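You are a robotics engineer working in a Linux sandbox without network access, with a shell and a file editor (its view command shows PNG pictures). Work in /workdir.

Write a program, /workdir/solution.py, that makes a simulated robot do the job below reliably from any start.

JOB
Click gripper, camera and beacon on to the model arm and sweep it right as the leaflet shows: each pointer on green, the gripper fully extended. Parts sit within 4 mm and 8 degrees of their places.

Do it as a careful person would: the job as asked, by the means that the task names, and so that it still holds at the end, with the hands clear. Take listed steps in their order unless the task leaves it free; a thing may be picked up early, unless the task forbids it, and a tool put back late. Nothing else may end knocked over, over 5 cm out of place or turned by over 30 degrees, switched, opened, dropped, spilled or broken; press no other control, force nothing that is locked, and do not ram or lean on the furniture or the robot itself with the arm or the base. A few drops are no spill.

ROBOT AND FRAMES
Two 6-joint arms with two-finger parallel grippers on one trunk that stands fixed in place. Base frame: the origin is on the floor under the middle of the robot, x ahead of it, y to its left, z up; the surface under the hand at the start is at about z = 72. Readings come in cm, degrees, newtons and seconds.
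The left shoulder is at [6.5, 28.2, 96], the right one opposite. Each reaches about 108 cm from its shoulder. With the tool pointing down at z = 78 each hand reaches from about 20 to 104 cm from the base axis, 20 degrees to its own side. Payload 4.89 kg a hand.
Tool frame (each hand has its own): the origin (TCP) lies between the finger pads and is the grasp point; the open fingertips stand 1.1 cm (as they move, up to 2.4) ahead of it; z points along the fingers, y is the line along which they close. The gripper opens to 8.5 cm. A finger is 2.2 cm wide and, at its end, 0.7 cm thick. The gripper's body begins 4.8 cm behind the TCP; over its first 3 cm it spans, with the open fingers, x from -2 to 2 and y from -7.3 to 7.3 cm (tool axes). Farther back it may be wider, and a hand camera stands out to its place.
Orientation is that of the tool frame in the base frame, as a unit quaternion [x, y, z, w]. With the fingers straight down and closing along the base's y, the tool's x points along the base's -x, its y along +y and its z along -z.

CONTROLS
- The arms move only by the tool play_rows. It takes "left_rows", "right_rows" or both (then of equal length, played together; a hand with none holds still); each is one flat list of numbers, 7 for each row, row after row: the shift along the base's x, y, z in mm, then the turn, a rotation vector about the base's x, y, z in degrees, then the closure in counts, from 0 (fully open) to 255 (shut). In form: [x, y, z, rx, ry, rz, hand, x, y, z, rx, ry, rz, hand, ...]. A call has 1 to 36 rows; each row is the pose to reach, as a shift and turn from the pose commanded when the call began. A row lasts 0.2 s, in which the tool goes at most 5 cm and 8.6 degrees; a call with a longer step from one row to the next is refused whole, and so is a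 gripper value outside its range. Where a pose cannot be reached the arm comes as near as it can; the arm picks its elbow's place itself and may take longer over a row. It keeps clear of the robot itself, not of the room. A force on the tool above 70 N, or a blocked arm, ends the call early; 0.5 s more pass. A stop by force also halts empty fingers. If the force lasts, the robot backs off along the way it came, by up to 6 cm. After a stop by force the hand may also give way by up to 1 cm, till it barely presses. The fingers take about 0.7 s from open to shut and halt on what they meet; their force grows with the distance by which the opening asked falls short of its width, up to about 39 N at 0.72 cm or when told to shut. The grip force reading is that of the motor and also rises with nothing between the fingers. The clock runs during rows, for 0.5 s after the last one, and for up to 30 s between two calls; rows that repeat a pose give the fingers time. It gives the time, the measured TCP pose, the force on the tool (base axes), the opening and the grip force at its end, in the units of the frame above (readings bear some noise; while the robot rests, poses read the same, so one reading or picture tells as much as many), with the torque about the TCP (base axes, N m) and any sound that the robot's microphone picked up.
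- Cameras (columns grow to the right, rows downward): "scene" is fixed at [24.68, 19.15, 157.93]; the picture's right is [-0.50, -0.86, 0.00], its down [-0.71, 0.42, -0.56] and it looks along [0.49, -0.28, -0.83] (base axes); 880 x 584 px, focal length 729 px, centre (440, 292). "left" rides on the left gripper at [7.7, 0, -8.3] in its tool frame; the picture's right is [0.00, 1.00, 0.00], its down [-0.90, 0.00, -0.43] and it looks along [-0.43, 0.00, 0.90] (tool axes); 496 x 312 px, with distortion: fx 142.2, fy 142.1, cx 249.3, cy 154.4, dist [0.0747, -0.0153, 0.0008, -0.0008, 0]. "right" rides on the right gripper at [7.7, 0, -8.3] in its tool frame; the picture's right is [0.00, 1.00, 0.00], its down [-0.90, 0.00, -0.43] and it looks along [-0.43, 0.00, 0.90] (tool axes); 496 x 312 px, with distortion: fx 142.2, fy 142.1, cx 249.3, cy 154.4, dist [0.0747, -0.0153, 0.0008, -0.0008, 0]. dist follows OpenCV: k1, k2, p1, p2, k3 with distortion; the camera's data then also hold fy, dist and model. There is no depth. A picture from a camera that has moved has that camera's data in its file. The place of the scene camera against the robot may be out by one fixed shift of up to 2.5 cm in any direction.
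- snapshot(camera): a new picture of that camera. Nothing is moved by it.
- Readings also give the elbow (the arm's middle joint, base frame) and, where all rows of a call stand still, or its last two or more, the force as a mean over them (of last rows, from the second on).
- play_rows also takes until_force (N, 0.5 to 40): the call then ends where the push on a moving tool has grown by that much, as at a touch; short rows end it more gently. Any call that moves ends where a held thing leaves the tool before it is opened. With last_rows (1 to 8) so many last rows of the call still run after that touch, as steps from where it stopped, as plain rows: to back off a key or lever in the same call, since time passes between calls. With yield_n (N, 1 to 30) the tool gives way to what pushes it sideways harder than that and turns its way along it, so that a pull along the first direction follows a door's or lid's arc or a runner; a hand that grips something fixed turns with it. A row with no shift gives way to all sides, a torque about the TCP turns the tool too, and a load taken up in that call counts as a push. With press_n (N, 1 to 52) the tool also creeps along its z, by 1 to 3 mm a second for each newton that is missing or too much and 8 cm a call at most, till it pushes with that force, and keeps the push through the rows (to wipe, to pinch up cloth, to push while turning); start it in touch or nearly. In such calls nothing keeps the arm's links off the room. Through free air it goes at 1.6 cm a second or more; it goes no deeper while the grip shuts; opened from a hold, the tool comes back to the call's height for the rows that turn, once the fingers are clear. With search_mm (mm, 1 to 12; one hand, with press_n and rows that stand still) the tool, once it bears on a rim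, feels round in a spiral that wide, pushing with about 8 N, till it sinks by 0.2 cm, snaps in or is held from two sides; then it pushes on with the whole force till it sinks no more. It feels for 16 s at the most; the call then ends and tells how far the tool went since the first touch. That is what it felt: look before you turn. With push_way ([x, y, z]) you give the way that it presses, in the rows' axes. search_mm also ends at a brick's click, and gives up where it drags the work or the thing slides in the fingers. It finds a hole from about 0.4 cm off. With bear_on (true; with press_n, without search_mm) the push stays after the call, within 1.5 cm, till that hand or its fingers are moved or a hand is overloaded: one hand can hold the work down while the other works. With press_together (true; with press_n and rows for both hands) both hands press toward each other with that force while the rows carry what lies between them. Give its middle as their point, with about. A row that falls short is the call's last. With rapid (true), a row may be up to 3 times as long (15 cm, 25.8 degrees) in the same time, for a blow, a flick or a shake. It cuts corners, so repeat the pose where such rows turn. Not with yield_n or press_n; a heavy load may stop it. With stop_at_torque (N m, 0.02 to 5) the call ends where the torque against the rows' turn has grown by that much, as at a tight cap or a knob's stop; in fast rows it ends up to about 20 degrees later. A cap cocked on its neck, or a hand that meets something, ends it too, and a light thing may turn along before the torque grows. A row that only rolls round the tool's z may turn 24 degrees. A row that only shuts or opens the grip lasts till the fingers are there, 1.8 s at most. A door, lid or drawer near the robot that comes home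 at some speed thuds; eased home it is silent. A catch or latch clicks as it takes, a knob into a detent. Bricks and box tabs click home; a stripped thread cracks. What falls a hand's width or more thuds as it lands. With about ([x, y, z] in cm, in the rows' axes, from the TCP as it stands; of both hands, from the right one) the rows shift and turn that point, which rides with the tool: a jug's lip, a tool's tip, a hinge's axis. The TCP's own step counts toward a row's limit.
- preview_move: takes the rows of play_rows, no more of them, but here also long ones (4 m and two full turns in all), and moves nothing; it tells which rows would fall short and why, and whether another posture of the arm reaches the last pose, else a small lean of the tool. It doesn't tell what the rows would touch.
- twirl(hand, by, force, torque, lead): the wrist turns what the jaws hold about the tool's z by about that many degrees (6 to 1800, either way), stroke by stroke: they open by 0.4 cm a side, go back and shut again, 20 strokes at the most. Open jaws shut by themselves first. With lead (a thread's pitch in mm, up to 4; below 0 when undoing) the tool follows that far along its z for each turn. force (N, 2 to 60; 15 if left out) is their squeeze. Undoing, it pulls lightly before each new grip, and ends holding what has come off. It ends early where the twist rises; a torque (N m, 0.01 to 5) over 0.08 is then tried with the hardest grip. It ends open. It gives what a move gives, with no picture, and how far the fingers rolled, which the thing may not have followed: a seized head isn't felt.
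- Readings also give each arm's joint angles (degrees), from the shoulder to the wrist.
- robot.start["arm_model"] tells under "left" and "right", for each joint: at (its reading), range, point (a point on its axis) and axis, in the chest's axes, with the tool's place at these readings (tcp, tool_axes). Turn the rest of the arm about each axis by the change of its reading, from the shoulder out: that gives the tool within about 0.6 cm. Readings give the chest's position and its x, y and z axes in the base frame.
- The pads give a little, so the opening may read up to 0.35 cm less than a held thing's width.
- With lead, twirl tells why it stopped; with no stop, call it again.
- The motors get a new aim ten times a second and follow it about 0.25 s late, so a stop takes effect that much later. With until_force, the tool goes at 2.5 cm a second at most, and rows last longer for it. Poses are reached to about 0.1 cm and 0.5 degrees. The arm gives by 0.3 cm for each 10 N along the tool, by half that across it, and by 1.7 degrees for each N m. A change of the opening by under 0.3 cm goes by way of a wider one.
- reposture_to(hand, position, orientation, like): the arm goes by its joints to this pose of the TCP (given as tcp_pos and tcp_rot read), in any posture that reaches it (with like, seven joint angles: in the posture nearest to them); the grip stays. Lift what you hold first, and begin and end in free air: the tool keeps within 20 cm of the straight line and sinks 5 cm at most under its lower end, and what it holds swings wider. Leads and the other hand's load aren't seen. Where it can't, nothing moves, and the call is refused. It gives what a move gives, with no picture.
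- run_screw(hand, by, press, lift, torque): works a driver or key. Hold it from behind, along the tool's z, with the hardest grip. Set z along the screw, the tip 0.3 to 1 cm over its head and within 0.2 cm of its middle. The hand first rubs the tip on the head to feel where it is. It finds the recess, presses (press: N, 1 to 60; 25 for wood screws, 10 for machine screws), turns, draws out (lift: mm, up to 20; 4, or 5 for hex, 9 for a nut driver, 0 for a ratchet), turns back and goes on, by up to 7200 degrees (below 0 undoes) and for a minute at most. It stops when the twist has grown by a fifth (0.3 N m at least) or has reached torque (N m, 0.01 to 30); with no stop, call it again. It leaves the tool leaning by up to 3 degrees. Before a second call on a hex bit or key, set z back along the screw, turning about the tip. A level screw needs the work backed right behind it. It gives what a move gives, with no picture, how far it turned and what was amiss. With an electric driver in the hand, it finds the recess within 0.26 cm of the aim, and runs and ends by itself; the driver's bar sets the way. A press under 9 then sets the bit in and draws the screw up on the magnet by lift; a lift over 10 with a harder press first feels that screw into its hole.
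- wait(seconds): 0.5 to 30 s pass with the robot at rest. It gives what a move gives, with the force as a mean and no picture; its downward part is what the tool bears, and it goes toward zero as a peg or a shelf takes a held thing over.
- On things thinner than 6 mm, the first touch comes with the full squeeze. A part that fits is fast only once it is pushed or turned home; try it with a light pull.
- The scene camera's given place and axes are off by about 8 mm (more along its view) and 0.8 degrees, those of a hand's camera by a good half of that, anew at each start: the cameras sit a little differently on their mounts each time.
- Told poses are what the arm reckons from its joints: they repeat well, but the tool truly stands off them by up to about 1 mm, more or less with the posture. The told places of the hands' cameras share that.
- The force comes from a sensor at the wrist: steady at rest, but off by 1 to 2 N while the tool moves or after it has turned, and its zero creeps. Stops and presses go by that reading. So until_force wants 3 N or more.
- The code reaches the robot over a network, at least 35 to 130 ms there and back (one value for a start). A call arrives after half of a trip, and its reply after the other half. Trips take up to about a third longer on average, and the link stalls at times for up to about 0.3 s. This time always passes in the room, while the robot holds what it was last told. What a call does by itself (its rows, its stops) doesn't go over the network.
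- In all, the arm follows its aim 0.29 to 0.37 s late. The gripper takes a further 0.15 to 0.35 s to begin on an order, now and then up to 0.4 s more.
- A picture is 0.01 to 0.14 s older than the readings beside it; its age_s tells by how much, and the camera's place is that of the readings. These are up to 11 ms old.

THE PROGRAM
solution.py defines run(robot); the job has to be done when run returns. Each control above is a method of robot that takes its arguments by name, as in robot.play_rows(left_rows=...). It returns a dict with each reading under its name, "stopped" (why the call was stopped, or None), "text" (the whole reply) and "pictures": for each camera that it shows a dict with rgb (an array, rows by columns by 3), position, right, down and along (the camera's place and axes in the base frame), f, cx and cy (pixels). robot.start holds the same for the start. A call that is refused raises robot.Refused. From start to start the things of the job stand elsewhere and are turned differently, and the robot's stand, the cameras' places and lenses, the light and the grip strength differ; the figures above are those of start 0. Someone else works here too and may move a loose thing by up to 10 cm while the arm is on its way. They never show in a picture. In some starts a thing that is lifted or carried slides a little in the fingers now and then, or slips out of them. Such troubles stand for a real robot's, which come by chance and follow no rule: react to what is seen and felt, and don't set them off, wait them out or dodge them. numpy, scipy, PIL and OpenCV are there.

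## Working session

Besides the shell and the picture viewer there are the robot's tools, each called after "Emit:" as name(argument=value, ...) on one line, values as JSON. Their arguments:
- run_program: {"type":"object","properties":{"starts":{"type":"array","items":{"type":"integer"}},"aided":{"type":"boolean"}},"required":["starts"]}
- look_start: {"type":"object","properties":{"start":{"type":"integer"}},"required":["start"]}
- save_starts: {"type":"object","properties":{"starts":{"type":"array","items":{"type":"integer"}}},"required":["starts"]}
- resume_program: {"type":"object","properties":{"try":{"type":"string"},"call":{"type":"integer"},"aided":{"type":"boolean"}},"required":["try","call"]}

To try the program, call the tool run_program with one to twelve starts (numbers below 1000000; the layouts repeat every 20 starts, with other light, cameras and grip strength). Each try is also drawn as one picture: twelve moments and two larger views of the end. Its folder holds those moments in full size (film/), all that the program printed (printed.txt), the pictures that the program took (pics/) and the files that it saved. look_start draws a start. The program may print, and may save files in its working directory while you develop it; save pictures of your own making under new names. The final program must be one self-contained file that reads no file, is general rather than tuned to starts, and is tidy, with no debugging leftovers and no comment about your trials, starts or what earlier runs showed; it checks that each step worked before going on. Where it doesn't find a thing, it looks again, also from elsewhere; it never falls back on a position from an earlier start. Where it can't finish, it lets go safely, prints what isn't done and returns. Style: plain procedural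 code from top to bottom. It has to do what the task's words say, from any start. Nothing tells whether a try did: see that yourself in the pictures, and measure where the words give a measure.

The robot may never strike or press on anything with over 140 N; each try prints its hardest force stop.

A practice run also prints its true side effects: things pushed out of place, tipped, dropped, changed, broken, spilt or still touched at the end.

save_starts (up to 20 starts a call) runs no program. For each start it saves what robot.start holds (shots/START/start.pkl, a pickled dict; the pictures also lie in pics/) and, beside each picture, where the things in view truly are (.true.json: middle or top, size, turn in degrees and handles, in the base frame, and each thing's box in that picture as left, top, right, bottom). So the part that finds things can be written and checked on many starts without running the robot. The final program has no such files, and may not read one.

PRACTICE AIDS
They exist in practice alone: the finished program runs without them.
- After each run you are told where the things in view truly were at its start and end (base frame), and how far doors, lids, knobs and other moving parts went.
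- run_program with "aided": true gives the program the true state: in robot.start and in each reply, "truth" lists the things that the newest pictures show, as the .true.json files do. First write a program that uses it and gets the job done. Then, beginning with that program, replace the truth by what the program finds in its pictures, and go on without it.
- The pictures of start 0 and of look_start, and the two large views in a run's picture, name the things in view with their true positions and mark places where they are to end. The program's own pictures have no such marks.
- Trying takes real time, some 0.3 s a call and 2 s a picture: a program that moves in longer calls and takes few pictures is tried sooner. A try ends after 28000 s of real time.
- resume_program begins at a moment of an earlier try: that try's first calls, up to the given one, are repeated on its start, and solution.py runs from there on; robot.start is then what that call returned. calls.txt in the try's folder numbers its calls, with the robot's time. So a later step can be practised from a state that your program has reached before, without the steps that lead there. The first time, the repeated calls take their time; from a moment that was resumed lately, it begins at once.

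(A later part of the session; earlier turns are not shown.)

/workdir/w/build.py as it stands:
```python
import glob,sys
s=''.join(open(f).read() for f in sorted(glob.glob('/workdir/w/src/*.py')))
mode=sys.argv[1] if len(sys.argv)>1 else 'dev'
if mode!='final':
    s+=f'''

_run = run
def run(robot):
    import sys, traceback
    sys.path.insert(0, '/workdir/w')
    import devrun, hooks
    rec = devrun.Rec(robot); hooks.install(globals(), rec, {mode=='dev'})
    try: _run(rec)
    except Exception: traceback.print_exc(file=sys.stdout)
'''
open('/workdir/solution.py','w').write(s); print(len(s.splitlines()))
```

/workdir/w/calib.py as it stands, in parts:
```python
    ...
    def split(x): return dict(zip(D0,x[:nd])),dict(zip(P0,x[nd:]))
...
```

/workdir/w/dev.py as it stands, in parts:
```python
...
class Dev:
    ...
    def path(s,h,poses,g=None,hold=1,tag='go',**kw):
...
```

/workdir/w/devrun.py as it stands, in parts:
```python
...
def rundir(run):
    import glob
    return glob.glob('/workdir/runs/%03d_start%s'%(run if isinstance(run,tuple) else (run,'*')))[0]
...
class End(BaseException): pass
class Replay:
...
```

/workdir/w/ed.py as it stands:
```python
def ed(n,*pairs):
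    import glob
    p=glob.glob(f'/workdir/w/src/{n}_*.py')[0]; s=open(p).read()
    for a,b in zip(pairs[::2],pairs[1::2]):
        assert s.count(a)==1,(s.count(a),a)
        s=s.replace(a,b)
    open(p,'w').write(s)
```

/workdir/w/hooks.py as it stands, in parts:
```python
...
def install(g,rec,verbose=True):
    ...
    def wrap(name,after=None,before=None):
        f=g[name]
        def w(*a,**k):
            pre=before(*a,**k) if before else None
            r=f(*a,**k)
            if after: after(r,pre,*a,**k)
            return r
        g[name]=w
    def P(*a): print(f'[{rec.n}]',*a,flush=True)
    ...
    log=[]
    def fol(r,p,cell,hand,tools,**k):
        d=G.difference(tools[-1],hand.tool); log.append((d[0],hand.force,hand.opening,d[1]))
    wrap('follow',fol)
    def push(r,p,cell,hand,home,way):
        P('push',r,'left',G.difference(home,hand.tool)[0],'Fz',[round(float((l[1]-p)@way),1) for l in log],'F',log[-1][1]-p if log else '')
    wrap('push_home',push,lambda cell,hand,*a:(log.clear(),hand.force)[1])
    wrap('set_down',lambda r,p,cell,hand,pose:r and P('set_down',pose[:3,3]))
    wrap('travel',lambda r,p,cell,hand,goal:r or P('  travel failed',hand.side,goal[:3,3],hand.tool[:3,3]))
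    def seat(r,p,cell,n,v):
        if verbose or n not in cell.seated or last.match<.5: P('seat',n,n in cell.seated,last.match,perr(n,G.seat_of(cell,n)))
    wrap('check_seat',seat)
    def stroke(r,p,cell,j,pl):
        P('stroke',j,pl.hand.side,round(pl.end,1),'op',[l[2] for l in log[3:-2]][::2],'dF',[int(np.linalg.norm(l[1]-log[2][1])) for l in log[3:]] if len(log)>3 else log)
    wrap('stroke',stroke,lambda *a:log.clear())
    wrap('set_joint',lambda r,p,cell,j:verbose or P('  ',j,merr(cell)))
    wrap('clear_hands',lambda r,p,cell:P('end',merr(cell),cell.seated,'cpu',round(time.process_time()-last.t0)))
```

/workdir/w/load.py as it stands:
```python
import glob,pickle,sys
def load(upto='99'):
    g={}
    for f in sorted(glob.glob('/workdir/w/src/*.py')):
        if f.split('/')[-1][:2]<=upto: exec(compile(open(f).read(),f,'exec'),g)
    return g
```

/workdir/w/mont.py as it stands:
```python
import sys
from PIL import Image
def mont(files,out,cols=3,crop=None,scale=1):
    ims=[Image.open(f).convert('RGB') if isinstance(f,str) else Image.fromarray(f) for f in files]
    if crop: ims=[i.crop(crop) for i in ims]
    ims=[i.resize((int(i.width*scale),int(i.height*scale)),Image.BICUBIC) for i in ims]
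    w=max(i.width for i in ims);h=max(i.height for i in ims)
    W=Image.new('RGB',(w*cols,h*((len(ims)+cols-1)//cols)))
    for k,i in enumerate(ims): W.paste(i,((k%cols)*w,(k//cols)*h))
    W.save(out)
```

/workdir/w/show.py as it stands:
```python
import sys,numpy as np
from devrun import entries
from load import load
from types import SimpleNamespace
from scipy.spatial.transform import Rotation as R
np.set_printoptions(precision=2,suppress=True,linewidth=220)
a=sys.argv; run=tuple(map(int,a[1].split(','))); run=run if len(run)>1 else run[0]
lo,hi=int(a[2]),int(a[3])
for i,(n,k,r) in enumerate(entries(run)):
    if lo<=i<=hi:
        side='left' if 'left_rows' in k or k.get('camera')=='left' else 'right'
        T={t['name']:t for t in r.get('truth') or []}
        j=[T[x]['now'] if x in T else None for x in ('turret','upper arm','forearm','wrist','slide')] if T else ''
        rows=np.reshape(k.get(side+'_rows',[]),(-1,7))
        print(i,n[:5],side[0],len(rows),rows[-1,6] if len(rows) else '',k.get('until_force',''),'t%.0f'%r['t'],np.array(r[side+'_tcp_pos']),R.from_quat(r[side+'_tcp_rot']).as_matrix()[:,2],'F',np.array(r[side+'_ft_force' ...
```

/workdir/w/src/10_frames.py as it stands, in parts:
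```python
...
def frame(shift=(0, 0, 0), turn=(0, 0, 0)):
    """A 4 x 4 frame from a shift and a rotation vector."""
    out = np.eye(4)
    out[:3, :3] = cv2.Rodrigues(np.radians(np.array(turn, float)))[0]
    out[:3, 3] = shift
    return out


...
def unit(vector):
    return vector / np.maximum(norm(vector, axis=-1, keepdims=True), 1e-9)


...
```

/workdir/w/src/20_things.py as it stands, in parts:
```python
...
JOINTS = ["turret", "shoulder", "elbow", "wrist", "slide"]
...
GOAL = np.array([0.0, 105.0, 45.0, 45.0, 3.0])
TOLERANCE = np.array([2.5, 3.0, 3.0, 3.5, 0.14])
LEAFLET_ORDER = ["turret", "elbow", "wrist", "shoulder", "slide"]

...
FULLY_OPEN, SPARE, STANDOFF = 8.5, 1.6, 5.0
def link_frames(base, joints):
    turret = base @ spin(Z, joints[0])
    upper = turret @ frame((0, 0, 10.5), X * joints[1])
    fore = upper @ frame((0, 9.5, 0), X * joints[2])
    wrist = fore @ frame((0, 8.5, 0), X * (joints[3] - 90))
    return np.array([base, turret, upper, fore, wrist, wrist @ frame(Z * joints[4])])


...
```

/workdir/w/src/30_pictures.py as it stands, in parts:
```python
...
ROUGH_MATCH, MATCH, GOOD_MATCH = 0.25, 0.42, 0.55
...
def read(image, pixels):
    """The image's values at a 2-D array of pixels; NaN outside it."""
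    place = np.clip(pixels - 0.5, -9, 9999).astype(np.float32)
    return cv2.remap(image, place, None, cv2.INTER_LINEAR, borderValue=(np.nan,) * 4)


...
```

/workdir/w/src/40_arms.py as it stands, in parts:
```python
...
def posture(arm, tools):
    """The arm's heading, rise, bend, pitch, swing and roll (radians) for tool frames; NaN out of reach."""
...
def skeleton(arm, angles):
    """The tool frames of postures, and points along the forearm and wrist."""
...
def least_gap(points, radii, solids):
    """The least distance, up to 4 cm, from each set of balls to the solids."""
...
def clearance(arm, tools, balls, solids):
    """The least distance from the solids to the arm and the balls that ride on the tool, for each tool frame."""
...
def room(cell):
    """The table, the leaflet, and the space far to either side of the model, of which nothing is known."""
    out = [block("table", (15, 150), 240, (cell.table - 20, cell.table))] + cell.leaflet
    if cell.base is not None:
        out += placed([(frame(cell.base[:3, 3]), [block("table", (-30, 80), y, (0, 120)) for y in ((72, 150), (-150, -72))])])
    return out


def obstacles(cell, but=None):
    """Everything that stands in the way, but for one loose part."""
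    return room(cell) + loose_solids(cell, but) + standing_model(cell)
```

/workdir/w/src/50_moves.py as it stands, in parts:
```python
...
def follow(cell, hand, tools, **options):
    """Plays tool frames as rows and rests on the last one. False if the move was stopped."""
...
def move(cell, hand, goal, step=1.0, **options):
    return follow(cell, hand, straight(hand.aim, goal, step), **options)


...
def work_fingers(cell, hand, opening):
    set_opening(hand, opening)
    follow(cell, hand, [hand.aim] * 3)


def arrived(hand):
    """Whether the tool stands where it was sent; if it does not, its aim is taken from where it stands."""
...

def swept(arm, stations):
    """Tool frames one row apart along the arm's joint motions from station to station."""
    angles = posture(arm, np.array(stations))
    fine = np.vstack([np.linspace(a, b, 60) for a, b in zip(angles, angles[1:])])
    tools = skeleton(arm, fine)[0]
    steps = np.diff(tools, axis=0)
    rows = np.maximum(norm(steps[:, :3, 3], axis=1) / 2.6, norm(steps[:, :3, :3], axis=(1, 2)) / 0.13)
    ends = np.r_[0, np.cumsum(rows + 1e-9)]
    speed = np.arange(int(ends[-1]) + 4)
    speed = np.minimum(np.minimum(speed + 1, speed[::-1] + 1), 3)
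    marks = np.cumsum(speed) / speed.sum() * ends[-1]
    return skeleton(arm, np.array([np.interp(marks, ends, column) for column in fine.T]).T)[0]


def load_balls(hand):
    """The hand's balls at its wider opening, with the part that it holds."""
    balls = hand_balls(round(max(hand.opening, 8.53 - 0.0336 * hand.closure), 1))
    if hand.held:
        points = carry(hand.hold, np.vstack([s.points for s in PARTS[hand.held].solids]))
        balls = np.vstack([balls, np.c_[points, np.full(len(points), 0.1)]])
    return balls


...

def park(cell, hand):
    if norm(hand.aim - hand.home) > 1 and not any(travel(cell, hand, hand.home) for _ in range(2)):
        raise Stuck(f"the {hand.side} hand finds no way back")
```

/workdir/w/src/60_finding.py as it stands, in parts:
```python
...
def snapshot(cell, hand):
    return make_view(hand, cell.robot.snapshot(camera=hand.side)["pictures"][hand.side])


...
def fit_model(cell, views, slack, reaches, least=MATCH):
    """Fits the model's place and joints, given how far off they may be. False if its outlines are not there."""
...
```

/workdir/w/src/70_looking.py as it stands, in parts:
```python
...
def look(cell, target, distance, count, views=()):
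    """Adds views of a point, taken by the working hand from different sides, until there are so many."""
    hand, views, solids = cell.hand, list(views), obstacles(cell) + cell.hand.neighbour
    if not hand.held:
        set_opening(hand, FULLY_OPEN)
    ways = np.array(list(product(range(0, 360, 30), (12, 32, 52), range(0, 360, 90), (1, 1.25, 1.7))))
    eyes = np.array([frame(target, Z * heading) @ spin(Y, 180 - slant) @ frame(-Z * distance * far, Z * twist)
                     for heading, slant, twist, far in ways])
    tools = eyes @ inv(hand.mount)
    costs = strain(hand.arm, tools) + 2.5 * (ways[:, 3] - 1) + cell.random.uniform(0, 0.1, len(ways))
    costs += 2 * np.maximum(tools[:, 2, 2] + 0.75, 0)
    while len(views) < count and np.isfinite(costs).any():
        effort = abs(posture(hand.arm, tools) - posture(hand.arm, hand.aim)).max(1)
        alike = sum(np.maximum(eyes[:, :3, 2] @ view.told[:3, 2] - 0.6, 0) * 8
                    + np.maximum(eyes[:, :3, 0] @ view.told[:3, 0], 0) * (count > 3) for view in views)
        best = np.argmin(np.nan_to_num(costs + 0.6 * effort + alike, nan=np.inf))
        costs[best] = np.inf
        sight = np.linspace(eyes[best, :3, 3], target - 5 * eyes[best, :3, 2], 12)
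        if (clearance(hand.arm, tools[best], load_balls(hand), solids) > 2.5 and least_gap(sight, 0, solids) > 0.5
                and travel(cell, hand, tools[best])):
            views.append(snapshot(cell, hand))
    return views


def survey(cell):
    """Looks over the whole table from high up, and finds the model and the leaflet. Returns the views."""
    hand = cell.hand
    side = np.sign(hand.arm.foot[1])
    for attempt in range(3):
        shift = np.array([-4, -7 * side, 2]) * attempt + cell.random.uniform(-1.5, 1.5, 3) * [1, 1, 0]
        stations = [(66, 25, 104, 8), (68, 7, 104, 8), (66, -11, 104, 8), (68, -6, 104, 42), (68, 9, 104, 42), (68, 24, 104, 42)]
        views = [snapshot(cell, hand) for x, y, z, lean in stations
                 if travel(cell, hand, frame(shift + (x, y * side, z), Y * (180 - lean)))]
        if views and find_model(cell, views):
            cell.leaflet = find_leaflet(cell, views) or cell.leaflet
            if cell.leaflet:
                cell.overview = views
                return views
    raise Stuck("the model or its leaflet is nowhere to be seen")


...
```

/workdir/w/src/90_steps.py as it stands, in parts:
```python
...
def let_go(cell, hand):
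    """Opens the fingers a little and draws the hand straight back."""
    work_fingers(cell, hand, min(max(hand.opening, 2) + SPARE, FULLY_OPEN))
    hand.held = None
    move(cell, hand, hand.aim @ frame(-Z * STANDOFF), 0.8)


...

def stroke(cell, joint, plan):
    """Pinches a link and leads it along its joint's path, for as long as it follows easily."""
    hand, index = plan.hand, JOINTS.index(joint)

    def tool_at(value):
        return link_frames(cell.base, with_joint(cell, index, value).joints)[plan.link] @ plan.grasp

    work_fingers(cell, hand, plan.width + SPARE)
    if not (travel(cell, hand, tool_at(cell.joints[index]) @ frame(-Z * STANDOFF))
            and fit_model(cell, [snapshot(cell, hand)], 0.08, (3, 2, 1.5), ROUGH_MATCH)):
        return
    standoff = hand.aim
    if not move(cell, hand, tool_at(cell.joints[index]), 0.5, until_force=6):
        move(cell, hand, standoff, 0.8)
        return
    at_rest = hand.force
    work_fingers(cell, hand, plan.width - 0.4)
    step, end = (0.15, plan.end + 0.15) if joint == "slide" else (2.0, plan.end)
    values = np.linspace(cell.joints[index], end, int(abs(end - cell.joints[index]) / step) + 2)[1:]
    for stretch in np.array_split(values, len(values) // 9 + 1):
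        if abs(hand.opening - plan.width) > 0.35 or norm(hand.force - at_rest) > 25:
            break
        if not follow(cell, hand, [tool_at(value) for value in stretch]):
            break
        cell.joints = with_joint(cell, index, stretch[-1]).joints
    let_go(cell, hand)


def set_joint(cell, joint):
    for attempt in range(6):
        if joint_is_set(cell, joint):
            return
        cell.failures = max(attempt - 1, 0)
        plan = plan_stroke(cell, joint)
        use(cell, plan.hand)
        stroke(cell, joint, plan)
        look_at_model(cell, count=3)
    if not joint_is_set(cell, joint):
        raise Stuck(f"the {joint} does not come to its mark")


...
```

```bash
cd /workdir/w; sed -i "s/^        side=.*/&\n        if 't' not in r: print(i,n); continue/" show.py; python show.py 13 121 229
```

```text
121 play_ l 4 137.0  t263 [61.72  7.63 80.45] [ 0.22 -0.39 -0.9 ] F [-1.2  0.4  2.8] M [ 0.11 -0.06  0.06] 4.01 0.1   [-44.8, -90.0, -0.0, 89.7, -0.0]
122 play_ l 26 137.0  t269 [69.69  6.03 88.47] [ 0.18 -0.19 -0.97] F [ 0.6 -1.3 -2.4] M [0.12 0.02 0.  ] 4.01 0.0   [-44.8, -90.0, -0.0, 89.7, -0.0]
123 play_ l 2 137.0  t270 [69.76  6.05 88.49] [ 0.18 -0.19 -0.97] F [ 0.6 -1.4 -2.9] M [ 0.13  0.02 -0.01] 4.01 0.1   [-44.8, -90.0, -0.0, 89.7, -0.0]
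124 snapshot
125 play_ l 12 137.0 6 t273 [70.65  5.11 83.7 ] [ 0.18 -0.19 -0.97] F [0.1 0.1 0.4] M [-0.02  0.01  0.01] 4.01 0.0   [-44.8, -90.0, -0.0, 89.7, -0.0]
126 play_ l 4 197.0  t275 [70.67  5.09 83.71] [ 0.18 -0.19 -0.97] F [ 0.4 -0.3  0.6] M [0.03 0.02 0.04] 2.28 13.5   [-44.5, -90.0, -0.0, 89.7, -0.0]
127 play_ l 9 197.0  t277 [69.61  5.8  83.71] [ 0.22 -0.14 -0.97] F [ 3.2 -2.2 -0.1] M [ 0.08 -0.06  0.04] 2.24 13.2   [-29.4, -90.0, -0.0, 89.7, -0.0]
128 play_ l 9 197.0  t280 [68.32  6.22 83.72] [ 0.25 -0.07 -0.97] F [ 2.9 -4.7  0.1] M [ 0.09 -0.02  0.06] 2.24 12.8   [-13.7, -90.0, -0.0, 89.7, -0.0]
129 play_ l 8 197.0  t282 [67.19  6.26 83.71] [ 0.25 -0.01 -0.97] F [ 2.  -2.5 -0.9] M [-0.11  0.06 -0.06] 2.28 12.7   [-0.5, -90.0, -0.0, 89.7, -0.0]
130 play_ l 4 138.0  t284 [67.18  6.26 83.71] [ 0.26 -0.01 -0.97] F [ 0.3 -0.5 -0.9] M [0.03 0.   0.  ] 3.91 0.2   [-0.5, -90.0, -0.0, 89.7, -0.0]
131 play_ l 8 138.0  t286 [65.85  6.41 88.52] [ 0.26 -0.01 -0.97] F [ 0.2 -1.4 -1.2] M [ 0.17 -0.02  0.04] 3.91 0.1   [-0.5, -90.0, -0.0, 89.7, -0.0]
132 play_ l 8 0.0  t289 [67.6   8.55 91.95] [ 0.    0.11 -0.99] F [ 0.   0.5 -1.2] M [-0.08  0.02 -0.01] 8.51 0.0   [-0.5, -90.0, -0.0, 89.7, -0.0]
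133 snapshot
134 play_ l 22 0.0  t294 [62.34 10.61 90.72] [ 0.44  0.   -0.9 ] F [-1.9  2.2  5.3] M [-0.28  0.07 -0.11] 8.51 0.0   [-0.5, -90.0, -0.0, 89.7, -0.0]
135 snapshot
136 play_ l 25 0.0  t300 [67.5  12.68 91.95] [-0.   -0.11 -0.99] F [-0.1  2.9  5.8] M [-0.32 -0.05  0.06] 8.51 0.1   [-0.5, -90.0, -0.0, 89.7, -0.0]
137 snapshot
138 play_ l 4 142.0  t303 [67.5  12.68 91.96] [-0.   -0.11 -0.99] F [-0.4  2.7  5.7] M [-0.32 -0.07  0.05] 3.8 0.1   [-0.5, -90.0, -0.0, 89.7, -0.0]
139 play_ l 5 0.0  t306 [67.53 12.57 91.98] [-0.   -0.11 -0.99] F [-0.3  3.   5.9] M [-0.35 -0.06  0.05] 8.47 0.0   [-0.5, -90.0, -0.0, 89.7, -0.0]
140 snapshot
141 play_ l 16 0.0  t310 [65.04  5.2  90.2 ] [ 0.2   0.61 -0.77] F [-0.7  6.3  5.1] M [-1.17  0.1  -0.19] 8.47 0.0   [-0.5, -90.0, -0.0, 89.7, -0.0]
142 snapshot
143 play_ l 21 0.0  t315 [70.07  5.28 90.23] [-0.2   0.61 -0.76] F [3.9 3.8 2.2] M [-0.64  0.35  0.56] 8.47 0.1   [-0.5, -90.0, -0.0, 89.7, -0.0]
144 snapshot
145 play_ l 4 142.0  t319 [70.07  5.28 90.24] [-0.2   0.62 -0.76] F [3.8 3.9 2. ] M [-0.62  0.35  0.56] 3.8 0.1   [-0.5, -90.0, -0.0, 89.7, -0.0]
146 play_ l 5 0.0  t322 [70.07  5.28 90.24] [-0.2   0.62 -0.76] F [3.7 4.1 2.2] M [-0.66  0.32  0.55] 8.51 0.1   [-0.5, -90.0, -0.0, 89.7, -0.0]
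147 snapshot
148 play_ l 20 0.0  t327 [66.5  12.3  92.01] [ 0.06 -0.1  -0.99] F [-0.1  2.7  5.1] M [-0.34 -0.01  0.05] 8.51 0.0   [-0.5, -90.0, -0.0, 89.7, -0.0]
149 snapshot
150 play_ l 24 0.0  t332 [63.07  7.91 90.68] [ 0.39  0.23 -0.89] F [-2.1  2.2  4.1] M [-0.43 -0.06 -0.18] 8.51 0.0   [-0.5, -90.0, -0.0, 89.7, -0.0]
151 snapshot
152 play_ l 4 142.0  t336 [63.07  7.92 90.68] [ 0.39  0.23 -0.89] F [-2.2  1.7  3.9] M [-0.37 -0.06 -0.16] 3.76 0.0   [-0.5, -90.0, -0.0, 89.7, -0.0]
153 play_ l 22 142.0  t341 [62.05 14.6  85.57] [ 0.86 -0.01 -0.5 ] F [-2.8 -3.4  2.1] M [0.24 0.02 0.4 ] 3.76 0.1   [-0.5, -90.0, -0.0, 89.7, -0.0]
154 snapshot
155 play_ l 11 142.0 6 t344 [66.4  14.63 83.11] [ 0.86 -0.01 -0.5 ] F [ 0.  -0.1 -0.2] M [ 0.   -0.05  0.04] 3.76 0.0   [-0.5, -90.0, -0.0, 89.7, -0.0]
156 play_ l 4 202.0  t346 [66.4  14.63 83.14] [ 0.86 -0.01 -0.5 ] F [ 0.5 -0.4  0. ] M [ 0.03 -0.03  0.08] 2.03 12.5   [-0.4, -90.0, -0.0, 89.7, -0.0]
157 play_ l 9 202.0  t348 [66.46 14.33 84.04] [ 0.87  0.13 -0.48] F [ 0.7  4.1 -1.5] M [-0.37  0.11  0.08] 2.13 13.6   [-0.8, -89.6, 13.0, 89.7, -0.0]
158 play_ l 9 202.0  t351 [66.5  13.78 84.96] [ 0.87  0.26 -0.43] F [-0.7  5.3  1.2] M [-0.55  0.19 -0.28] 2.13 14.6   [-0.9, -89.5, 28.4, 89.7, -0.0]
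159 play_ l 8 202.0  t353 [66.49 13.14 85.56] [ 0.87  0.35 -0.35] F [-2.6  7.3  4.3] M [-0.69  0.34 -0.46] 2.13 14.8   [-1.0, -89.5, 41.8, 89.7, -0.0]
160 play_ l 4 142.0  t355 [66.49 13.13 85.55] [ 0.87  0.35 -0.35] F [-3.3  3.3  3.9] M [-0.39  0.33 -0.61] 3.76 0.0   [-1.0, -89.5, 41.8, 89.7, -0.0]
161 play_ l 8 142.0  t357 [62.05 11.35 87.25] [ 0.87  0.34 -0.35] F [-2.5  3.2  4.4] M [-0.4   0.43 -0.54] 3.76 0.1   [-1.0, -89.5, 41.8, 89.7, -0.0]
162 play_ l 19 0.0  t362 [63.07  7.09 92.74] [ 0.39  0.22 -0.89] F [-0.2  5.9  2.5] M [-0.87  0.13 -0.29] 8.51 0.0   [-1.0, -89.5, 41.8, 89.7, -0.0]
163 snapshot
164 play_ l 22 0.0  t368 [68.65  8.02 94.04] [-0.05  0.1  -0.99] F [ 2.9  3.5 -3.6] M [-0.5   0.48  0.1 ] 8.51 0.1   [-1.0, -89.5, 41.8, 89.7, -0.0]
165 snapshot
166 play_ l 21 0.0  t373 [75.59 18.24 93.18] [-0.4  -0.73 -0.55] F [ 8.7  4.  -8.6] M [-1.25  1.25 -0.56] 8.51 0.0   [-1.0, -89.5, 41.8, 89.7, -0.0]
167 snapshot
168 play_ l 4 135.0  t376 [75.59 18.24 93.19] [-0.4  -0.73 -0.55] F [ 9.4  4.  -8.3] M [-1.22  1.28 -0.62] 4.05 0.1   [-1.0, -89.5, 41.8, 89.7, -0.0]
169 play_ l 26 135.0  t382 [ 69.54  14.48 101.76] [-0.4  -0.26 -0.88] F [ 6.4  3.9 -3.6] M [-0.62  1.01  0.05] 4.05 0.1   [-1.0, -89.5, 41.8, 89.7, -0.0]
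170 play_ l 26 135.0  t388 [67.76 12.17 98.88] [ 0.    0.21 -0.98] F [3.5 7.3 2.8] M [-1.11  0.49  0.2 ] 4.05 0.1   [-1.0, -89.5, 41.8, 89.7, -0.0]
171 play_ l 2 135.0  t389 [67.72 12.16 97.99] [ 0.    0.21 -0.98] F [3.8 7.6 3.8] M [-1.19  0.54  0.2 ] 4.05 0.3   [-1.0, -89.5, 41.8, 89.7, -0.0]
172 snapshot
173 play_ l 12 135.0 6 t392 [67.67 13.23 93.11] [ 0.    0.21 -0.98] F [-0.7  0.3 -0.4] M [-0.03 -0.09 -0.01] 4.05 0.2   [-1.0, -89.5, 41.8, 89.7, -0.0]
174 play_ l 4 194.0  t394 [67.67 13.23 93.11] [ 0.    0.21 -0.98] F [-1.1  0.2  0.4] M [ 0.01 -0.02 -0.01] 2.39 12.3   [-1.0, -89.5, 41.8, 89.7, -0.0]
175 play_ l 9 194.0  t396 [67.65 14.48 93.86] [ 0.   -0.06 -1.  ] F [-1.2 -4.3 -3.4] M [-0.01 -0.27  0.01] 2.39 13.3   [-0.8, -89.5, 41.5, 77.9, 0.01]
176 play_ l 9 194.0  t399 [67.69 16.15 94.3 ] [-0.   -0.33 -0.94] F [-1.7 -4.4 -2.6] M [ 0.22 -0.25  0.16] 2.39 13.2   [-0.8, -89.5, 40.8, 63.5, 0.02]
177 play_ l 8 194.0  t401 [67.74 17.66 94.43] [-0.01 -0.54 -0.84] F [-3.8 -5.3 -1.9] M [ 0.42 -0.41  0.11] 2.39 13.1   [-1.0, -89.5, 40.5, 50.6, 0.11]
178 play_ l 4 135.0  t403 [67.83 17.76 94.53] [-0.   -0.54 -0.84] F [-2.5 -2.9  1.4] M [ 0.53 -0.31  0.16] 4.01 0.1   [-1.0, -89.5, 40.5, 50.6, 0.11]
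179 play_ l 8 135.0  t405 [67.83 20.45 98.74] [-0.   -0.54 -0.84] F [-2.3 -2.7  1.7] M [ 0.47 -0.32  0.14] 4.01 0.0   [-1.0, -89.5, 40.5, 50.6, 0.11]
180 play_ l 15 0.0  t409 [67.58  8.45 94.08] [-0.    0.23 -0.97] F [-0.2  0.  -0.7] M [ 0.02 -0.03  0.01] 8.47 0.0   [-1.0, -89.5, 40.5, 50.6, 0.11]
181 snapshot
182 play_ l 26 0.0  t415 [62.41  9.84 92.68] [ 0.45  0.   -0.89] F [-3.1 -2.7 -0.6] M [ 0.35 -0.44  0.12] 8.47 0.1   [-1.0, -89.5, 40.5, 50.6, 0.11]
183 play_ l 1 0.0  t416 [62.41  9.84 92.7 ] [ 0.45  0.   -0.89] F [-3.1 -2.4 -0.9] M [ 0.3  -0.45  0.1 ] 8.47 0.0   [-1.0, -89.5, 40.5, 50.6, 0.11]
184 snapshot
185 play_ l 22 0.0  t421 [67.71  4.65 92.67] [ 0.    0.45 -0.89] F [-3.2 -1.9 -4.7] M [ 0.53 -0.38 -0.3 ] 8.47 0.0   [-1.0, -89.5, 40.5, 50.6, 0.11]
186 snapshot
187 play_ l 4 135.0  t425 [67.71  4.65 92.67] [ 0.    0.45 -0.89] F [-3.1 -2.4 -4.8] M [ 0.58 -0.36 -0.29] 4.05 0.0   [-1.0, -89.5, 40.5, 50.6, 0.11]
188 play_ l 9 135.0  t427 [67.66 13.52 98.3 ] [ 0.01  0.53 -0.85] F [-3.3 -1.1 -3.9] M [ 0.39 -0.38 -0.33] 4.05 0.2   [-1.0, -89.5, 40.5, 50.6, 0.11]
189 snapshot
190 play_ l 11 135.0 6 t430 [67.76 16.2  94.09] [ 0.01  0.53 -0.85] F [ 0.2 -0.8  0.2] M [0.08 0.02 0.05] 4.05 0.1   [-1.0, -89.5, 40.5, 50.6, 0.11]
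191 play_ l 4 194.0  t432 [67.75 16.21 94.08] [ 0.01  0.53 -0.85] F [ 0.3 -0.5 -0.6] M [0.1  0.13 0.03] 2.39 12.6   [-1.0, -89.6, 40.4, 50.6, 0.11]
192 play_ l 4 194.0  t433 [67.76 16.66 94.07] [ 0.01  0.44 -0.9 ] F [ 0.3 -5.1 -0.7] M [0.04 0.   0.01] 2.39 12.6   [-1.1, -89.7, 40.1, 48.5, 0.11]
193 play_ l 4 135.0  t436 [67.76 16.66 94.08] [ 0.01  0.44 -0.9 ] F [ 0.7 -0.9 -0.9] M [0.18 0.1  0.05] 4.01 0.1   [-1.1, -89.7, 40.0, 48.4, 0.12]
194 play_ l 8 135.0  t438 [67.78 14.57 98.66] [ 0.01  0.44 -0.9 ] F [ 1.5 -0.7 -0.8] M [0.15 0.19 0.1 ] 4.01 0.1   [-1.1, -89.7, 40.0, 48.4, 0.12]
195 play_ l 9 0.0  t440 [67.66  4.71 92.66] [-0.    0.45 -0.89] F [ 1.2 -0.5  0. ] M [0.06 0.14 0.08] 8.51 0.1   [-1.1, -89.7, 40.0, 48.4, 0.12]
196 snapshot
197 play_ l 22 0.0  t446 [62.42  9.89 92.65] [ 0.45 -0.   -0.89] F [ 0.7 -1.3  2.7] M [0.23 0.24 0.1 ] 8.51 0.0   [-1.1, -89.7, 40.0, 48.4, 0.12]
198 snapshot
199 play_ l 22 0.0  t451 [71.48  9.82 93.31] [-0.47  0.06 -0.88] F [ 5.9 -1.1 -0.9] M [0.22 0.79 0.06] 8.51 0.0   [-1.1, -89.7, 40.0, 48.4, 0.12]
200 snapshot
201 play_ l 22 0.0  t457 [ 43.95  36.05 105.96] [-0. -0. -1.] F [ 3.4 -1.4  0.2] M [0.25 0.45 0.03] 8.51 0.1   [None, -89.7, 40.0, 48.4, 0.12]
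202 play_ r 25 0.0  t462 [63.26  7.37 92.63] [ 0.39  0.22 -0.9 ] F [ 1.6 -1.1  0.4] M [0.19 0.21 0.12] 8.51 0.1   [-1.1, -89.7, 40.0, 48.4, 0.12]
203 snapshot
204 play_ r 25 0.0  t468 [70.35  5.36 92.54] [-0.3   0.53 -0.79] F [-1.2  0.8 -0.9] M [-0.14 -0.08 -0.01] 8.51 0.1   [-1.1, -89.7, 40.0, 48.4, 0.12]
205 snapshot
206 play_ r 26 0.0  t474 [59.88 10.59 92.49] [ 0.83  0.02 -0.55] F [-0.1  2.1 -0.6] M [-0.23 -0.02 -0.24] 8.51 0.1   [-1.1, -89.7, 40.0, 48.4, 0.12]
207 play_ r 3 0.0  t475 [59.77 10.46 90.  ] [ 0.83  0.02 -0.55] F [ 0.5  1.9 -0.4] M [-0.19  0.05 -0.21] 8.51 0.2   [-1.1, -89.7, 40.0, 48.4, 0.12]
208 snapshot
209 play_ r 26 0.0  t482 [65.79  0.86 96.6 ] [-0.4   0.65 -0.65] F [-1.5  1.3 -0.8] M [-0.18 -0.08 -0.05] 8.51 0.1   [-1.1, -89.7, 40.0, 48.4, 0.12]
210 play_ r 8 0.0  t484 [72.26  3.27 89.91] [-0.4   0.73 -0.55] F [-1.7  1.1 -1. ] M [-0.15 -0.05 -0.12] 8.51 0.0   [-1.1, -89.7, 40.0, 48.4, 0.12]
211 snapshot
212 play_ r 16 0.0  t488 [67.01  8.55 93.96] [ 0.12  0.2  -0.97] F [-0.6  1.5 -0.5] M [-0.29 -0.06 -0.03] 8.51 0.2   [-1.1, -89.7, 40.0, 48.4, 0.12]
213 snapshot
214 play_ r 26 0.0  t494 [67.43  6.31 92.86] [ 0.04  0.35 -0.94] F [ 0.7 -0.2 -0.3] M [0.06 0.1  0.09] 8.51 0.1   [-1.1, -89.7, 40.0, 48.4, 0.12]
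215 play_ r 18 0.0  t498 [67.72  4.72 92.66] [-0.    0.44 -0.9 ] F [ 1.9 -2.3  0.6] M [0.39 0.23 0.18] 8.51 0.0   [-1.1, -89.7, 40.0, 48.4, 0.12]
216 snapshot
217 play_ r 4 137.0  t501 [67.71  4.72 92.66] [-0.    0.44 -0.9 ] F [ 2.3 -2.3  0.4] M [0.43 0.28 0.21] 3.91 0.2   [-1.1, -89.7, 40.0, 48.4, 0.12]
218 play_ r 24 137.0  t507 [62.32  8.27 85.56] [ 0.82 -0.33 -0.48] F [ 0.2 -2.6  1. ] M [0.35 0.08 0.3 ] 3.91 0.0   [-1.1, -89.7, 40.0, 48.4, 0.12]
219 snapshot
220 play_ r 12 137.0 6 t510 [66.44  6.53 83.18] [ 0.82 -0.33 -0.48] F [-0.4  0.4 -0.6] M [-0.06 -0.11 -0.02] 3.91 0.0   [-1.1, -89.7, 40.0, 48.4, 0.12]
221 play_ r 4 197.0  t512 [66.45  6.54 83.18] [ 0.82 -0.33 -0.48] F [-0.3 -2.5  0. ] M [-0.02 -0.12 -0.05] 2.24 13.4   [-1.0, -89.8, 40.0, 48.4, 0.12]
222 play_ r 10 197.0  t515 [66.52  6.19 84.53] [ 0.82 -0.16 -0.55] F [  0.9   2.8 -12. ] M [-0.24  0.03  0.16] 2.32 15.6   [-2.4, -75.2, 40.0, 48.4, 0.11]
223 play_ r 10 197.0  t517 [66.47  5.28 86.02] [ 0.82  0.01 -0.57] F [  3.2   3.5 -13.5] M [-0.2   0.06  0.12] 2.28 14.4   [-2.7, -56.1, 40.0, 48.4, 0.11]
224 play_ r 10 197.0  t520 [66.39  4.01 87.1 ] [ 0.82  0.18 -0.54] F [  1.1   5.1 -13.1] M [-0.23  0.11 -0.05] 2.28 14.3   [-2.8, -38.1, 40.0, 48.5, 0.11]
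225 play_ r 10 197.0  t523 [66.32  2.48 87.73] [ 0.83  0.33 -0.45] F [  2.    6.2 -10.1] M [-0.33  0.16 -0.07] 2.28 14.1   [-3.3, -20.3, 40.0, 48.5, 0.11]
226 play_ r 10 197.0  t525 [66.23  0.84 87.86] [ 0.83  0.45 -0.32] F [  0.3   6.5 -11.2] M [-0.33  0.01  0.08] 2.28 14.4   [-3.5, -2.8, 40.0, 48.6, 0.1]
227 play_ r 9 197.0  t528 [66.17 -0.54 87.54] [ 0.83  0.53 -0.18] F [-3.1  6.7 -8.8] M [-0.41 -0.02 -0.12] 2.28 15.9   [-3.5, 12.7, 40.1, 48.6, 0.1]
228 play_ r 4 138.0  t531 [66.17 -0.54 87.57] [ 0.83  0.53 -0.18] F [ 2.   2.5 -0.8] M [-0.02  0.04 -0.11] 3.91 0.0   [-3.5, 12.7, 40.1, 48.7, 0.1]
229 play_ r 8 138.0  t533 [62.12 -3.3  88.35] [ 0.83  0.52 -0.18] F [ 2.   2.2 -0.8] M [-0.03  0.02 -0.1 ] 3.91 0.0   [-3.5, 12.7, 40.1, 48.7, 0.1]
```

```bash
cd /workdir/w; cat > dbg1.py <<'E'
from rp import *
import time,pickle
g=load('99'); G=SimpleNamespace(**g)
r0=g['route']; cases=[]
import copy
def route(cell,hand,goal):
    t=time.process_time(); r=r0(cell,hand,goal); t=time.process_time()-t
    if r is None:
        cases.append((rp.n,G.obstacles(cell)+hand.neighbour,G.load_balls(hand),hand.arm,hand.aim,goal))
        solids,balls=cases[-1][1:3]
        print(rp.n,'%.2fs'%t,hand.aim[:3,3],goal[:3,3],np.degrees(G.posture(hand.arm,np.array([hand.aim,goal]))).round().tolist(),G.clearance(hand.arm,np.array([hand.aim,goal]),balls,solids))
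        if rp.n==229: raise End()
    return r
g['route']=route
rp=Replay(13)
try: g['run'](rp)
except End as e: print(e)
pickle.dump(cases,open('cases.pkl','wb'))
E
time python dbg1.py
```

```text
   [50] None snap
   [80] None snap
   [111] None snap
138 0.39s [67.5  12.61 91.98] [62.08 15.25 85.66] [[-12.0, 61.0, 87.0, 1.0, -6.0, 78.0], [-20.0, 48.0, 126.0, 59.0, 17.0, 81.0]] [3.76 2.01]
145 0.74s [70.09  5.22 90.26] [62.09 15.29 85.62] [[-28.0, 28.0, 32.0, -31.0, 27.0, 92.0], [-19.0, 48.0, 126.0, 59.0, 16.0, 81.0]] [3.19 2.  ]
161 0.33s [62.08 11.27 87.3 ] [62.4   9.68 92.78] [[-33.0, 42.0, 112.0, 57.0, 50.0, -67.0], [-21.0, 69.0, 109.0, 25.0, 9.0, -19.0]] [2.39 2.57]
229 0.57s [62.12 -3.29 88.33] [63.   -0.13 98.54] [[18.0, 37.0, 117.0, 80.0, 14.0, 11.0], [33.0, 62.0, 85.0, 13.0, -23.0, 61.0]] [1.7  3.47]

real	0m26.696s
user	0m27.132s
sys	0m0.301s
```

```bash
cd /workdir/w; cat > dbg2.py <<'E'
from rp import *
import time,pickle
g=load('99'); G=SimpleNamespace(**g)
from numpy.linalg import norm
for n,solids,balls,arm,a,b in pickle.load(open('cases.pkl','rb')):
    ends=np.array([a,b]); inward = G.unit((arm.foot - ends[:, :3, 3]) * [1, 1, 0])
    print(n,len(balls),len(solids))
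    for pair in [((0,0),(0,0)),((4,3),(4,3)),((9,0),(9,0)),((9,6),(9,6)),((16,9),(16,9))]:
        over = [G.frame(G.Z * up + way * back) @ end for (up, back), way, end in zip(pair, inward, ends)]
        if not np.isfinite(G.posture(arm,np.array(over))).all(): print(pair,'unreach'); continue
        tools=G.swept(arm,[a,*over,b]); t=time.time()
        points = balls[:, :3] @ tools[..., :3, :3].swapaxes(-1, -2) + tools[..., None, :3, 3]
        bones = G.skeleton(arm, G.posture(arm, tools))[1]
        print(pair,'hand',G.least_gap(points,balls[:,3],solids).round(1)[::2],'arm',G.least_gap(bones,6.8,solids).round(1)[::2],'%.3f'%(time.time()-t))
E
python dbg2.py
```

```text
138 706 52
((0, 0), (0, 0)) hand [ 3.4  1.5 -0.6 -2.3 -0.9 -0.2  1.2  2. ] arm [4. 4. 4. 4. 4. 4. 4. 4.] 0.011
((4, 3), (4, 3)) hand [3.8 3.7 2.8 2.3 1.  0.6 1.6 2.1 2.4 2. ] arm [4. 4. 4. 4. 4. 4. 4. 4. 4. 4.] 0.011
((9, 0), (9, 0)) hand [4.  4.  4.  4.  4.  3.5 3.2 3.1 3.9 2.3 2. ] arm [4. 4. 4. 4. 4. 4. 4. 4. 4. 4. 4.] 0.012
((9, 6), (9, 6)) hand [3.9 4.  4.  4.  2.8 2.3 1.9 2.3 4.  4.  2.2 2. ] arm [4. 4. 4. 4. 4. 4. 4. 4. 4. 4. 4. 4.] 0.011
((16, 9), (16, 9)) hand [4.  4.  4.  4.  4.  4.  4.  4.  4.  4.  4.  4.  4.  1.7 2. ] arm [4. 4. 4. 4. 4. 4. 4. 4. 4. 4. 4. 4. 4. 4. 4.] 0.016
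145 706 52
((0, 0), (0, 0)) hand [ 2.8  2.   1.1  0.5 -1.  -1.6 -1.4 -1.9 -0.5 -0.3  2.2] arm [ 4.   4.   4.   4.   1.  -2.   0.1  4.   4.   4.   4. ] 0.016
((4, 3), (4, 3)) hand [ 4.   4.   4.   1.8  0.4 -0.3 -1.  -1.  -0.9 -0.4  2.1  3.9  1.8] arm [4. 4. 4. 4. 4. 4. 4. 4. 4. 4. 4. 4. 4.] 0.013
((9, 0), (9, 0)) hand [4.  4.  4.  4.  4.  4.  4.  4.  4.  2.6 2.5 3.4 3.9 2.3 2. ] arm [4. 4. 4. 4. 4. 4. 4. 4. 4. 4. 4. 4. 4. 4. 4.] 0.013
((9, 6), (9, 6)) hand [4.  4.  4.  4.  4.  4.  1.9 0.5 0.2 1.1 2.5 4.  4.  3.6 1.8] arm [4. 4. 4. 4. 4. 4. 4. 4. 4. 4. 4. 4. 4. 4. 4.] 0.012
((16, 9), (16, 9)) hand [4.  4.  4.  4.  4.  4.  4.  4.  4.  4.  4.  4.  4.  4.  4.  4.  2.8 1.9] arm [4. 4. 4. 4. 4. 4. 4. 4. 4. 4. 4. 4. 4. 4. 4. 4. 4. 4.] 0.017
161 656 52
((0, 0), (0, 0)) hand [2.4 3.  2.  1.2 0.7 0.8 1.1 1.9 2.6] arm [4. 4. 4. 4. 4. 4. 4. 4. 4.] 0.009
((4, 3), (4, 3)) hand [2.  3.7 2.5 1.4 1.2 1.6 1.8 2.8 4.  3.9 2.6] arm [4. 4. 4. 4. 4. 4. 4. 4. 4. 4. 4.] 0.009
((9, 0), (9, 0)) hand [2.  1.5 3.6 3.8 2.4 2.  2.2 2.8 4.  4.  2.9 2.6] arm [4. 4. 4. 4. 4. 4. 4. 4. 4. 4. 4. 4.] 0.008
((9, 6), (9, 6)) hand [2.  3.2 4.  4.  4.  4.  4.  4.  4.  4.  4.  4.  3. ] arm [4. 4. 4. 4. 4. 4. 4. 4. 4. 4. 4. 4. 4.] 0.010
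((16, 9), (16, 9)) hand [2.  3.  4.  4.  4.  4.  4.  4.  4.  4.  4.  4.  4.  4.  4.  2.9] arm [4. 4. 4. 4. 4. 4. 4. 4. 4. 4. 4. 4. 4. 4. 4. 4.] 0.012
229 656 52
((0, 0), (0, 0)) hand [ 1.6  1.6  0.8 -0.7 -1.1 -1.5 -0.9 -0.3  2.3  3.5] arm [4.  4.  4.  4.  3.6 4.  4.  4.  4.  4. ] 0.012
((4, 3), (4, 3)) hand [ 1.5  1.7  1.7  0.8  0.8  0.5 -0.1 -0.   1.6  4.   4.   3.5] arm [4. 4. 4. 4. 4. 4. 4. 4. 4. 4. 4. 4.] 0.012
((9, 0), (9, 0)) hand [ 1.7  1.4 -0.4 -1.  -0.9 -0.9 -0.8  1.   2.9  4.   4.   4.   3.4] arm [4. 4. 4. 4. 4. 4. 4. 4. 4. 4. 4. 4. 4.] 0.014
((9, 6), (9, 6)) hand [ 1.5  1.8  4.   2.1  0.4  0.2 -0.1 -0.1  1.   4.   4.   4.   4.   3.5] arm [4. 4. 4. 4. 4. 4. 4. 4. 4. 4. 4. 4. 4. 4.] 0.014
((16, 9), (16, 9)) hand [1.5 1.7 2.4 4.  4.  4.  2.2 1.7 2.2 4.  4.  4.  4.  4.  4.  4.  3.5] arm [4. 4. 4. 4. 4. 4. 4. 4. 4. 4. 4. 4. 4. 4. 4. 4. 4.] 0.018
```

```bash
cd /workdir/w; python - <<'E'
s=open('hooks.py').read()
s=s.replace("    wrap('clear_hands'","""    def keep(cell,*a):
        import pickle,os
        d=dict(vars(cell)); d['robot']=None; d['overview']=[]; d['reply']=None
        pickle.dump(d,open(os.path.join(getattr(rec,'dir','.') if 'dir' in vars(rec) else '.',f'cell_{rec.n}.pkl'),'wb'))
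    for n in ('click_on','set_joint','inspect'): wrap(n,None,keep)
    wrap('clear_hands'""")
s=s.replace("wrap('travel',lambda r,p,cell,hand,goal:r or P('  travel failed',hand.side,goal[:3,3],hand.tool[:3,3]))",
"""last.tf=-1
    def trav(r,p,cell,hand,goal,*a):
        if not r and last.tf!=rec.n and not a: last.tf=rec.n; P('  travel failed',hand.side,goal[:3,3],hand.tool[:3,3])
    wrap('travel',trav)""")
open('hooks.py','w').write(s)
s=open('build.py').read()
s=s.replace("    try: _run(rec)","{RES}    try: _run(rec)").replace("if mode!='final':","""RES=''
if len(sys.argv)>2:
    RES=f'''    devrun.resume(globals(), {sys.argv[2]}, {sys.argv[3]})
'''
if mode!='final':""")
open('build.py','w').write(s)
open('devrun.py','a').write('''
def resume(g,run,call):
    from types import SimpleNamespace
    d=pickle.load(open(rundir(run)+f'/cell_{call}.pkl','rb')); b0=g['begin']
    def begin(robot):
        cell=b0(robot); vars(cell).update(d); cell.robot=robot; g['take_readings'](cell,robot.start); return cell
    g['begin']=begin; g['take_stock']=lambda cell:None; g['part_order']=lambda cell:list(g['PARTS'])
''')
E
cat > replay.py <<'E'
from rp import *
import hooks,sys
a=tuple(map(int,sys.argv[1].split(','))); a=a if len(a)>1 else a[0]
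g=load('99'); rp=Replay(a,int(sys.argv[2]) if len(sys.argv)>2 else 10**9); hooks.install(g,rp,False)
try: g['run'](rp)
except End as e: print(e)
E
python replay.py 13 215 | tail -3; ls ../runs/013_start1/
```

```text
[194] stroke wrist left 45.0 op [2.39] dF [0, 4, 1, 1]
[200]    wrist db[ 0.01  0.09 -0.09] yaw-0.1 j[-1.1   0.3  40.   48.4   0.12] dj[-0.03  0.07  0.29 -0.08 -0.01]
diverged at 216: snapshot vs snapshot
calls.txt
cell_120.pkl
cell_137.pkl
cell_167.pkl
cell_200.pkl
cell_28.pkl
cell_58.pkl
cell_88.pkl
film
film.png
log.pkl
pics
printed.txt
solution.py
```

```bash
cd /workdir/w; python - <<'E'
from ed import ed
s=open('src/50_moves.py').read()
a=s.index('def swept'); b=s.index('def load_balls')
s=s[:a]+'''def swept(arm, ends):
    """Tool frames one row apart along the arm's joint motion between two frames, eased at both ends."""
    fine = np.linspace(*posture(arm, ends), 60)
    steps = np.diff(skeleton(arm, fine)[0], axis=0)
    rows = np.maximum(norm(steps[:, :3, 3], axis=1) / 2.6, norm(steps[:, :3, :3], axis=(1, 2)) / 0.13)
    gone = np.r_[0, np.cumsum(rows + 1e-9)]
    speed = np.arange(int(gone[-1]) + 3)
    speed = np.minimum(np.minimum(speed + 1, speed[::-1] + 1), 3)
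    marks = np.cumsum(speed) / speed.sum() * gone[-1]
    return skeleton(arm, np.array([np.interp(marks, gone, column) for column in fine.T]).T)[0]


'''+s[b:]
a=s.index('def route'); b=s.index('def park')
s=s[:a]+'''def route(cell, hand, goal, margin):
    """A way to the goal that keeps clear of everything, or None.

    At either end the tool is drawn back along its fingers, lifted and taken toward the robot as far as is needed."""
    solids, balls = obstacles(cell) + hand.neighbour, load_balls(hand)
    ends = np.array([hand.aim, goal])
    if clearance(hand.arm, goal, balls, solids) < margin:
        return None
    tight = clearance(hand.arm, ends, balls, solids)

    def station(end, back, up, inward):
        return frame(Z * up + unit((hand.arm.foot - ends[end, :3, 3]) * [1, 1, 0]) * inward) @ ends[end] @ frame(-Z * back)

    @lru_cache(maxsize=None)
    def leg(first, second):
        pair = np.array([station(*first), station(*second)])
        if not np.isfinite(posture(hand.arm, pair)).all():
            return None
        tools = swept(hand.arm, pair)
        away = norm(tools[:, None, :3, 3] - ends[:, :3, 3], axis=-1)
        needed = np.minimum((np.minimum(0.6 * tight, tight - 0.25) + 0.15 * away).min(1), 2.2)
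        return list(tools) if (clearance(hand.arm, tools, balls, solids) > needed).all() else None

    exits = [(back, *lift) for back in (0, 4, 9) for lift in ((0, 0), (5, 0), (5, 4), (11, 0), (11, 7), (18, 10), (27, 15))]
    for out, into in sorted(product(exits, exits), key=np.sum):
        stops = [(0, 0, 0, 0), (0, out[0], 0, 0), (0, *out), (1, *into), (1, into[0], 0, 0), (1, 0, 0, 0)]
        legs = [pair for pair in zip(stops, stops[1:]) if pair[0] != pair[1]]
        if all(leg(*pair) for pair in sorted(legs, key=lambda pair: pair[0][0] != pair[1][0])):
            return [tool for pair in legs for tool in leg(*pair)]
    return None


def travel(cell, hand, goal, margin=0.1):
    """Goes through free air to a goal with at least this much room. False if there is no way, or the move was stopped."""
    tools = route(cell, hand, goal, margin)
    if tools is None or not follow(cell, hand, tools):
        return False
    return arrived(hand) or (norm(goal - hand.aim) < 2 and move(cell, hand, goal) and arrived(hand))


'''+s[b:]
open('src/50_moves.py','w').write(s)
ed('70','''        if (clearance(hand.arm, tools[best], load_balls(hand), solids) > 2.5 and least_gap(sight, 0, solids) > 0.5
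                and travel(cell, hand, tools[best])):''','''        if least_gap(sight, 0, solids) > 0.5 and travel(cell, hand, tools[best], 2.5):''',
'''Y * (180 - lean)))]''','''Y * (180 - lean)), 2.5)]''')
s=open('src/90_steps.py').read()
a=s.index('def stroke'); b=s.index('def set_joint')
s=s[:a]+'''def lead(cell, plan, start, end, at_rest):
    """Leads the pinched link from one setting of the joints to another, for as long as it follows easily."""
    hand = plan.hand
    settings = np.linspace(start, end, int(np.max(abs(end - start) / PACE)) + 2)[1:]
    for stretch in np.array_split(settings, len(settings) // 10 + 1):
        if abs(hand.opening - plan.width) > 0.4 or norm(hand.force - at_rest) > 30:
            return False
        if not follow(cell, hand, [link_frames(cell.base, joints)[plan.link] @ plan.grasp for joints in stretch]):
            return False
        cell.joints, start = cell.joints + stretch[-1] - start, stretch[-1]
    return True


def stroke(cell, joint, plan):
    """Pinches a link and takes it along its joint's path; what it is seen to lag behind the hand is made up."""
    hand, index = plan.hand, JOINTS.index(joint)

    def grasp():
        return link_frames(cell.base, cell.joints)[plan.link] @ plan.grasp

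    work_fingers(cell, hand, plan.width + SPARE)
    if not (travel(cell, hand, grasp() @ frame(-Z * STANDOFF))
            and fit_model(cell, [snapshot(cell, hand)], 0.08, (3, 2, 1.5), ROUGH_MATCH)):
        return
    standoff = hand.aim
    if not move(cell, hand, grasp(), 0.5, until_force=6):
        move(cell, hand, standoff, 0.8)
        return
    at_rest, aim = hand.force, cell.joints
    work_fingers(cell, hand, 0)
    wanted = np.where((np.arange(5) < index) & (abs(aim - GOAL) < 2 * TOLERANCE), GOAL, aim)
    wanted[index] = plan.end
    for _ in range(3):
        start, aim = aim, aim + (wanted - cell.joints) * (np.arange(5) <= index)
        if not (lead(cell, plan, start, aim, at_rest) and fit_model(cell, [snapshot(cell, hand)], 0.2, (6, 4, 3, 2, 1.5), ROUGH_MATCH)):
            break
        if (abs(wanted - cell.joints) < 0.4 * TOLERANCE)[:index + 1].all():
            break
    let_go(cell, hand)


'''+s[b:]
open('src/90_steps.py','w').write(s)
ed('20','''LEAFLET_ORDER =''','''PACE = np.array([2.0, 2.0, 2.0, 2.0, 0.15])
LEAFLET_ORDER =''')
E
cat > dbg3.py <<'E'
from rp import *
import time,pickle
g=load('99'); G=SimpleNamespace(**g)
for n,solids,balls,arm,a,b in pickle.load(open('cases.pkl','rb')):
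    g['obstacles']=lambda c:solids; g['load_balls']=lambda h:balls
    t=time.time(); r=G.route(None,SimpleNamespace(arm=arm,aim=a,neighbour=[]),b,0.1); print(n,r and len(r),time.time()-t)
E
python dbg3.py; python build.py dev 13 120
```

```text
138 21 0.22266411781311035
145 32 0.4560816287994385
161 24 0.07641148567199707
229 42 2.2186858654022217
1410
```

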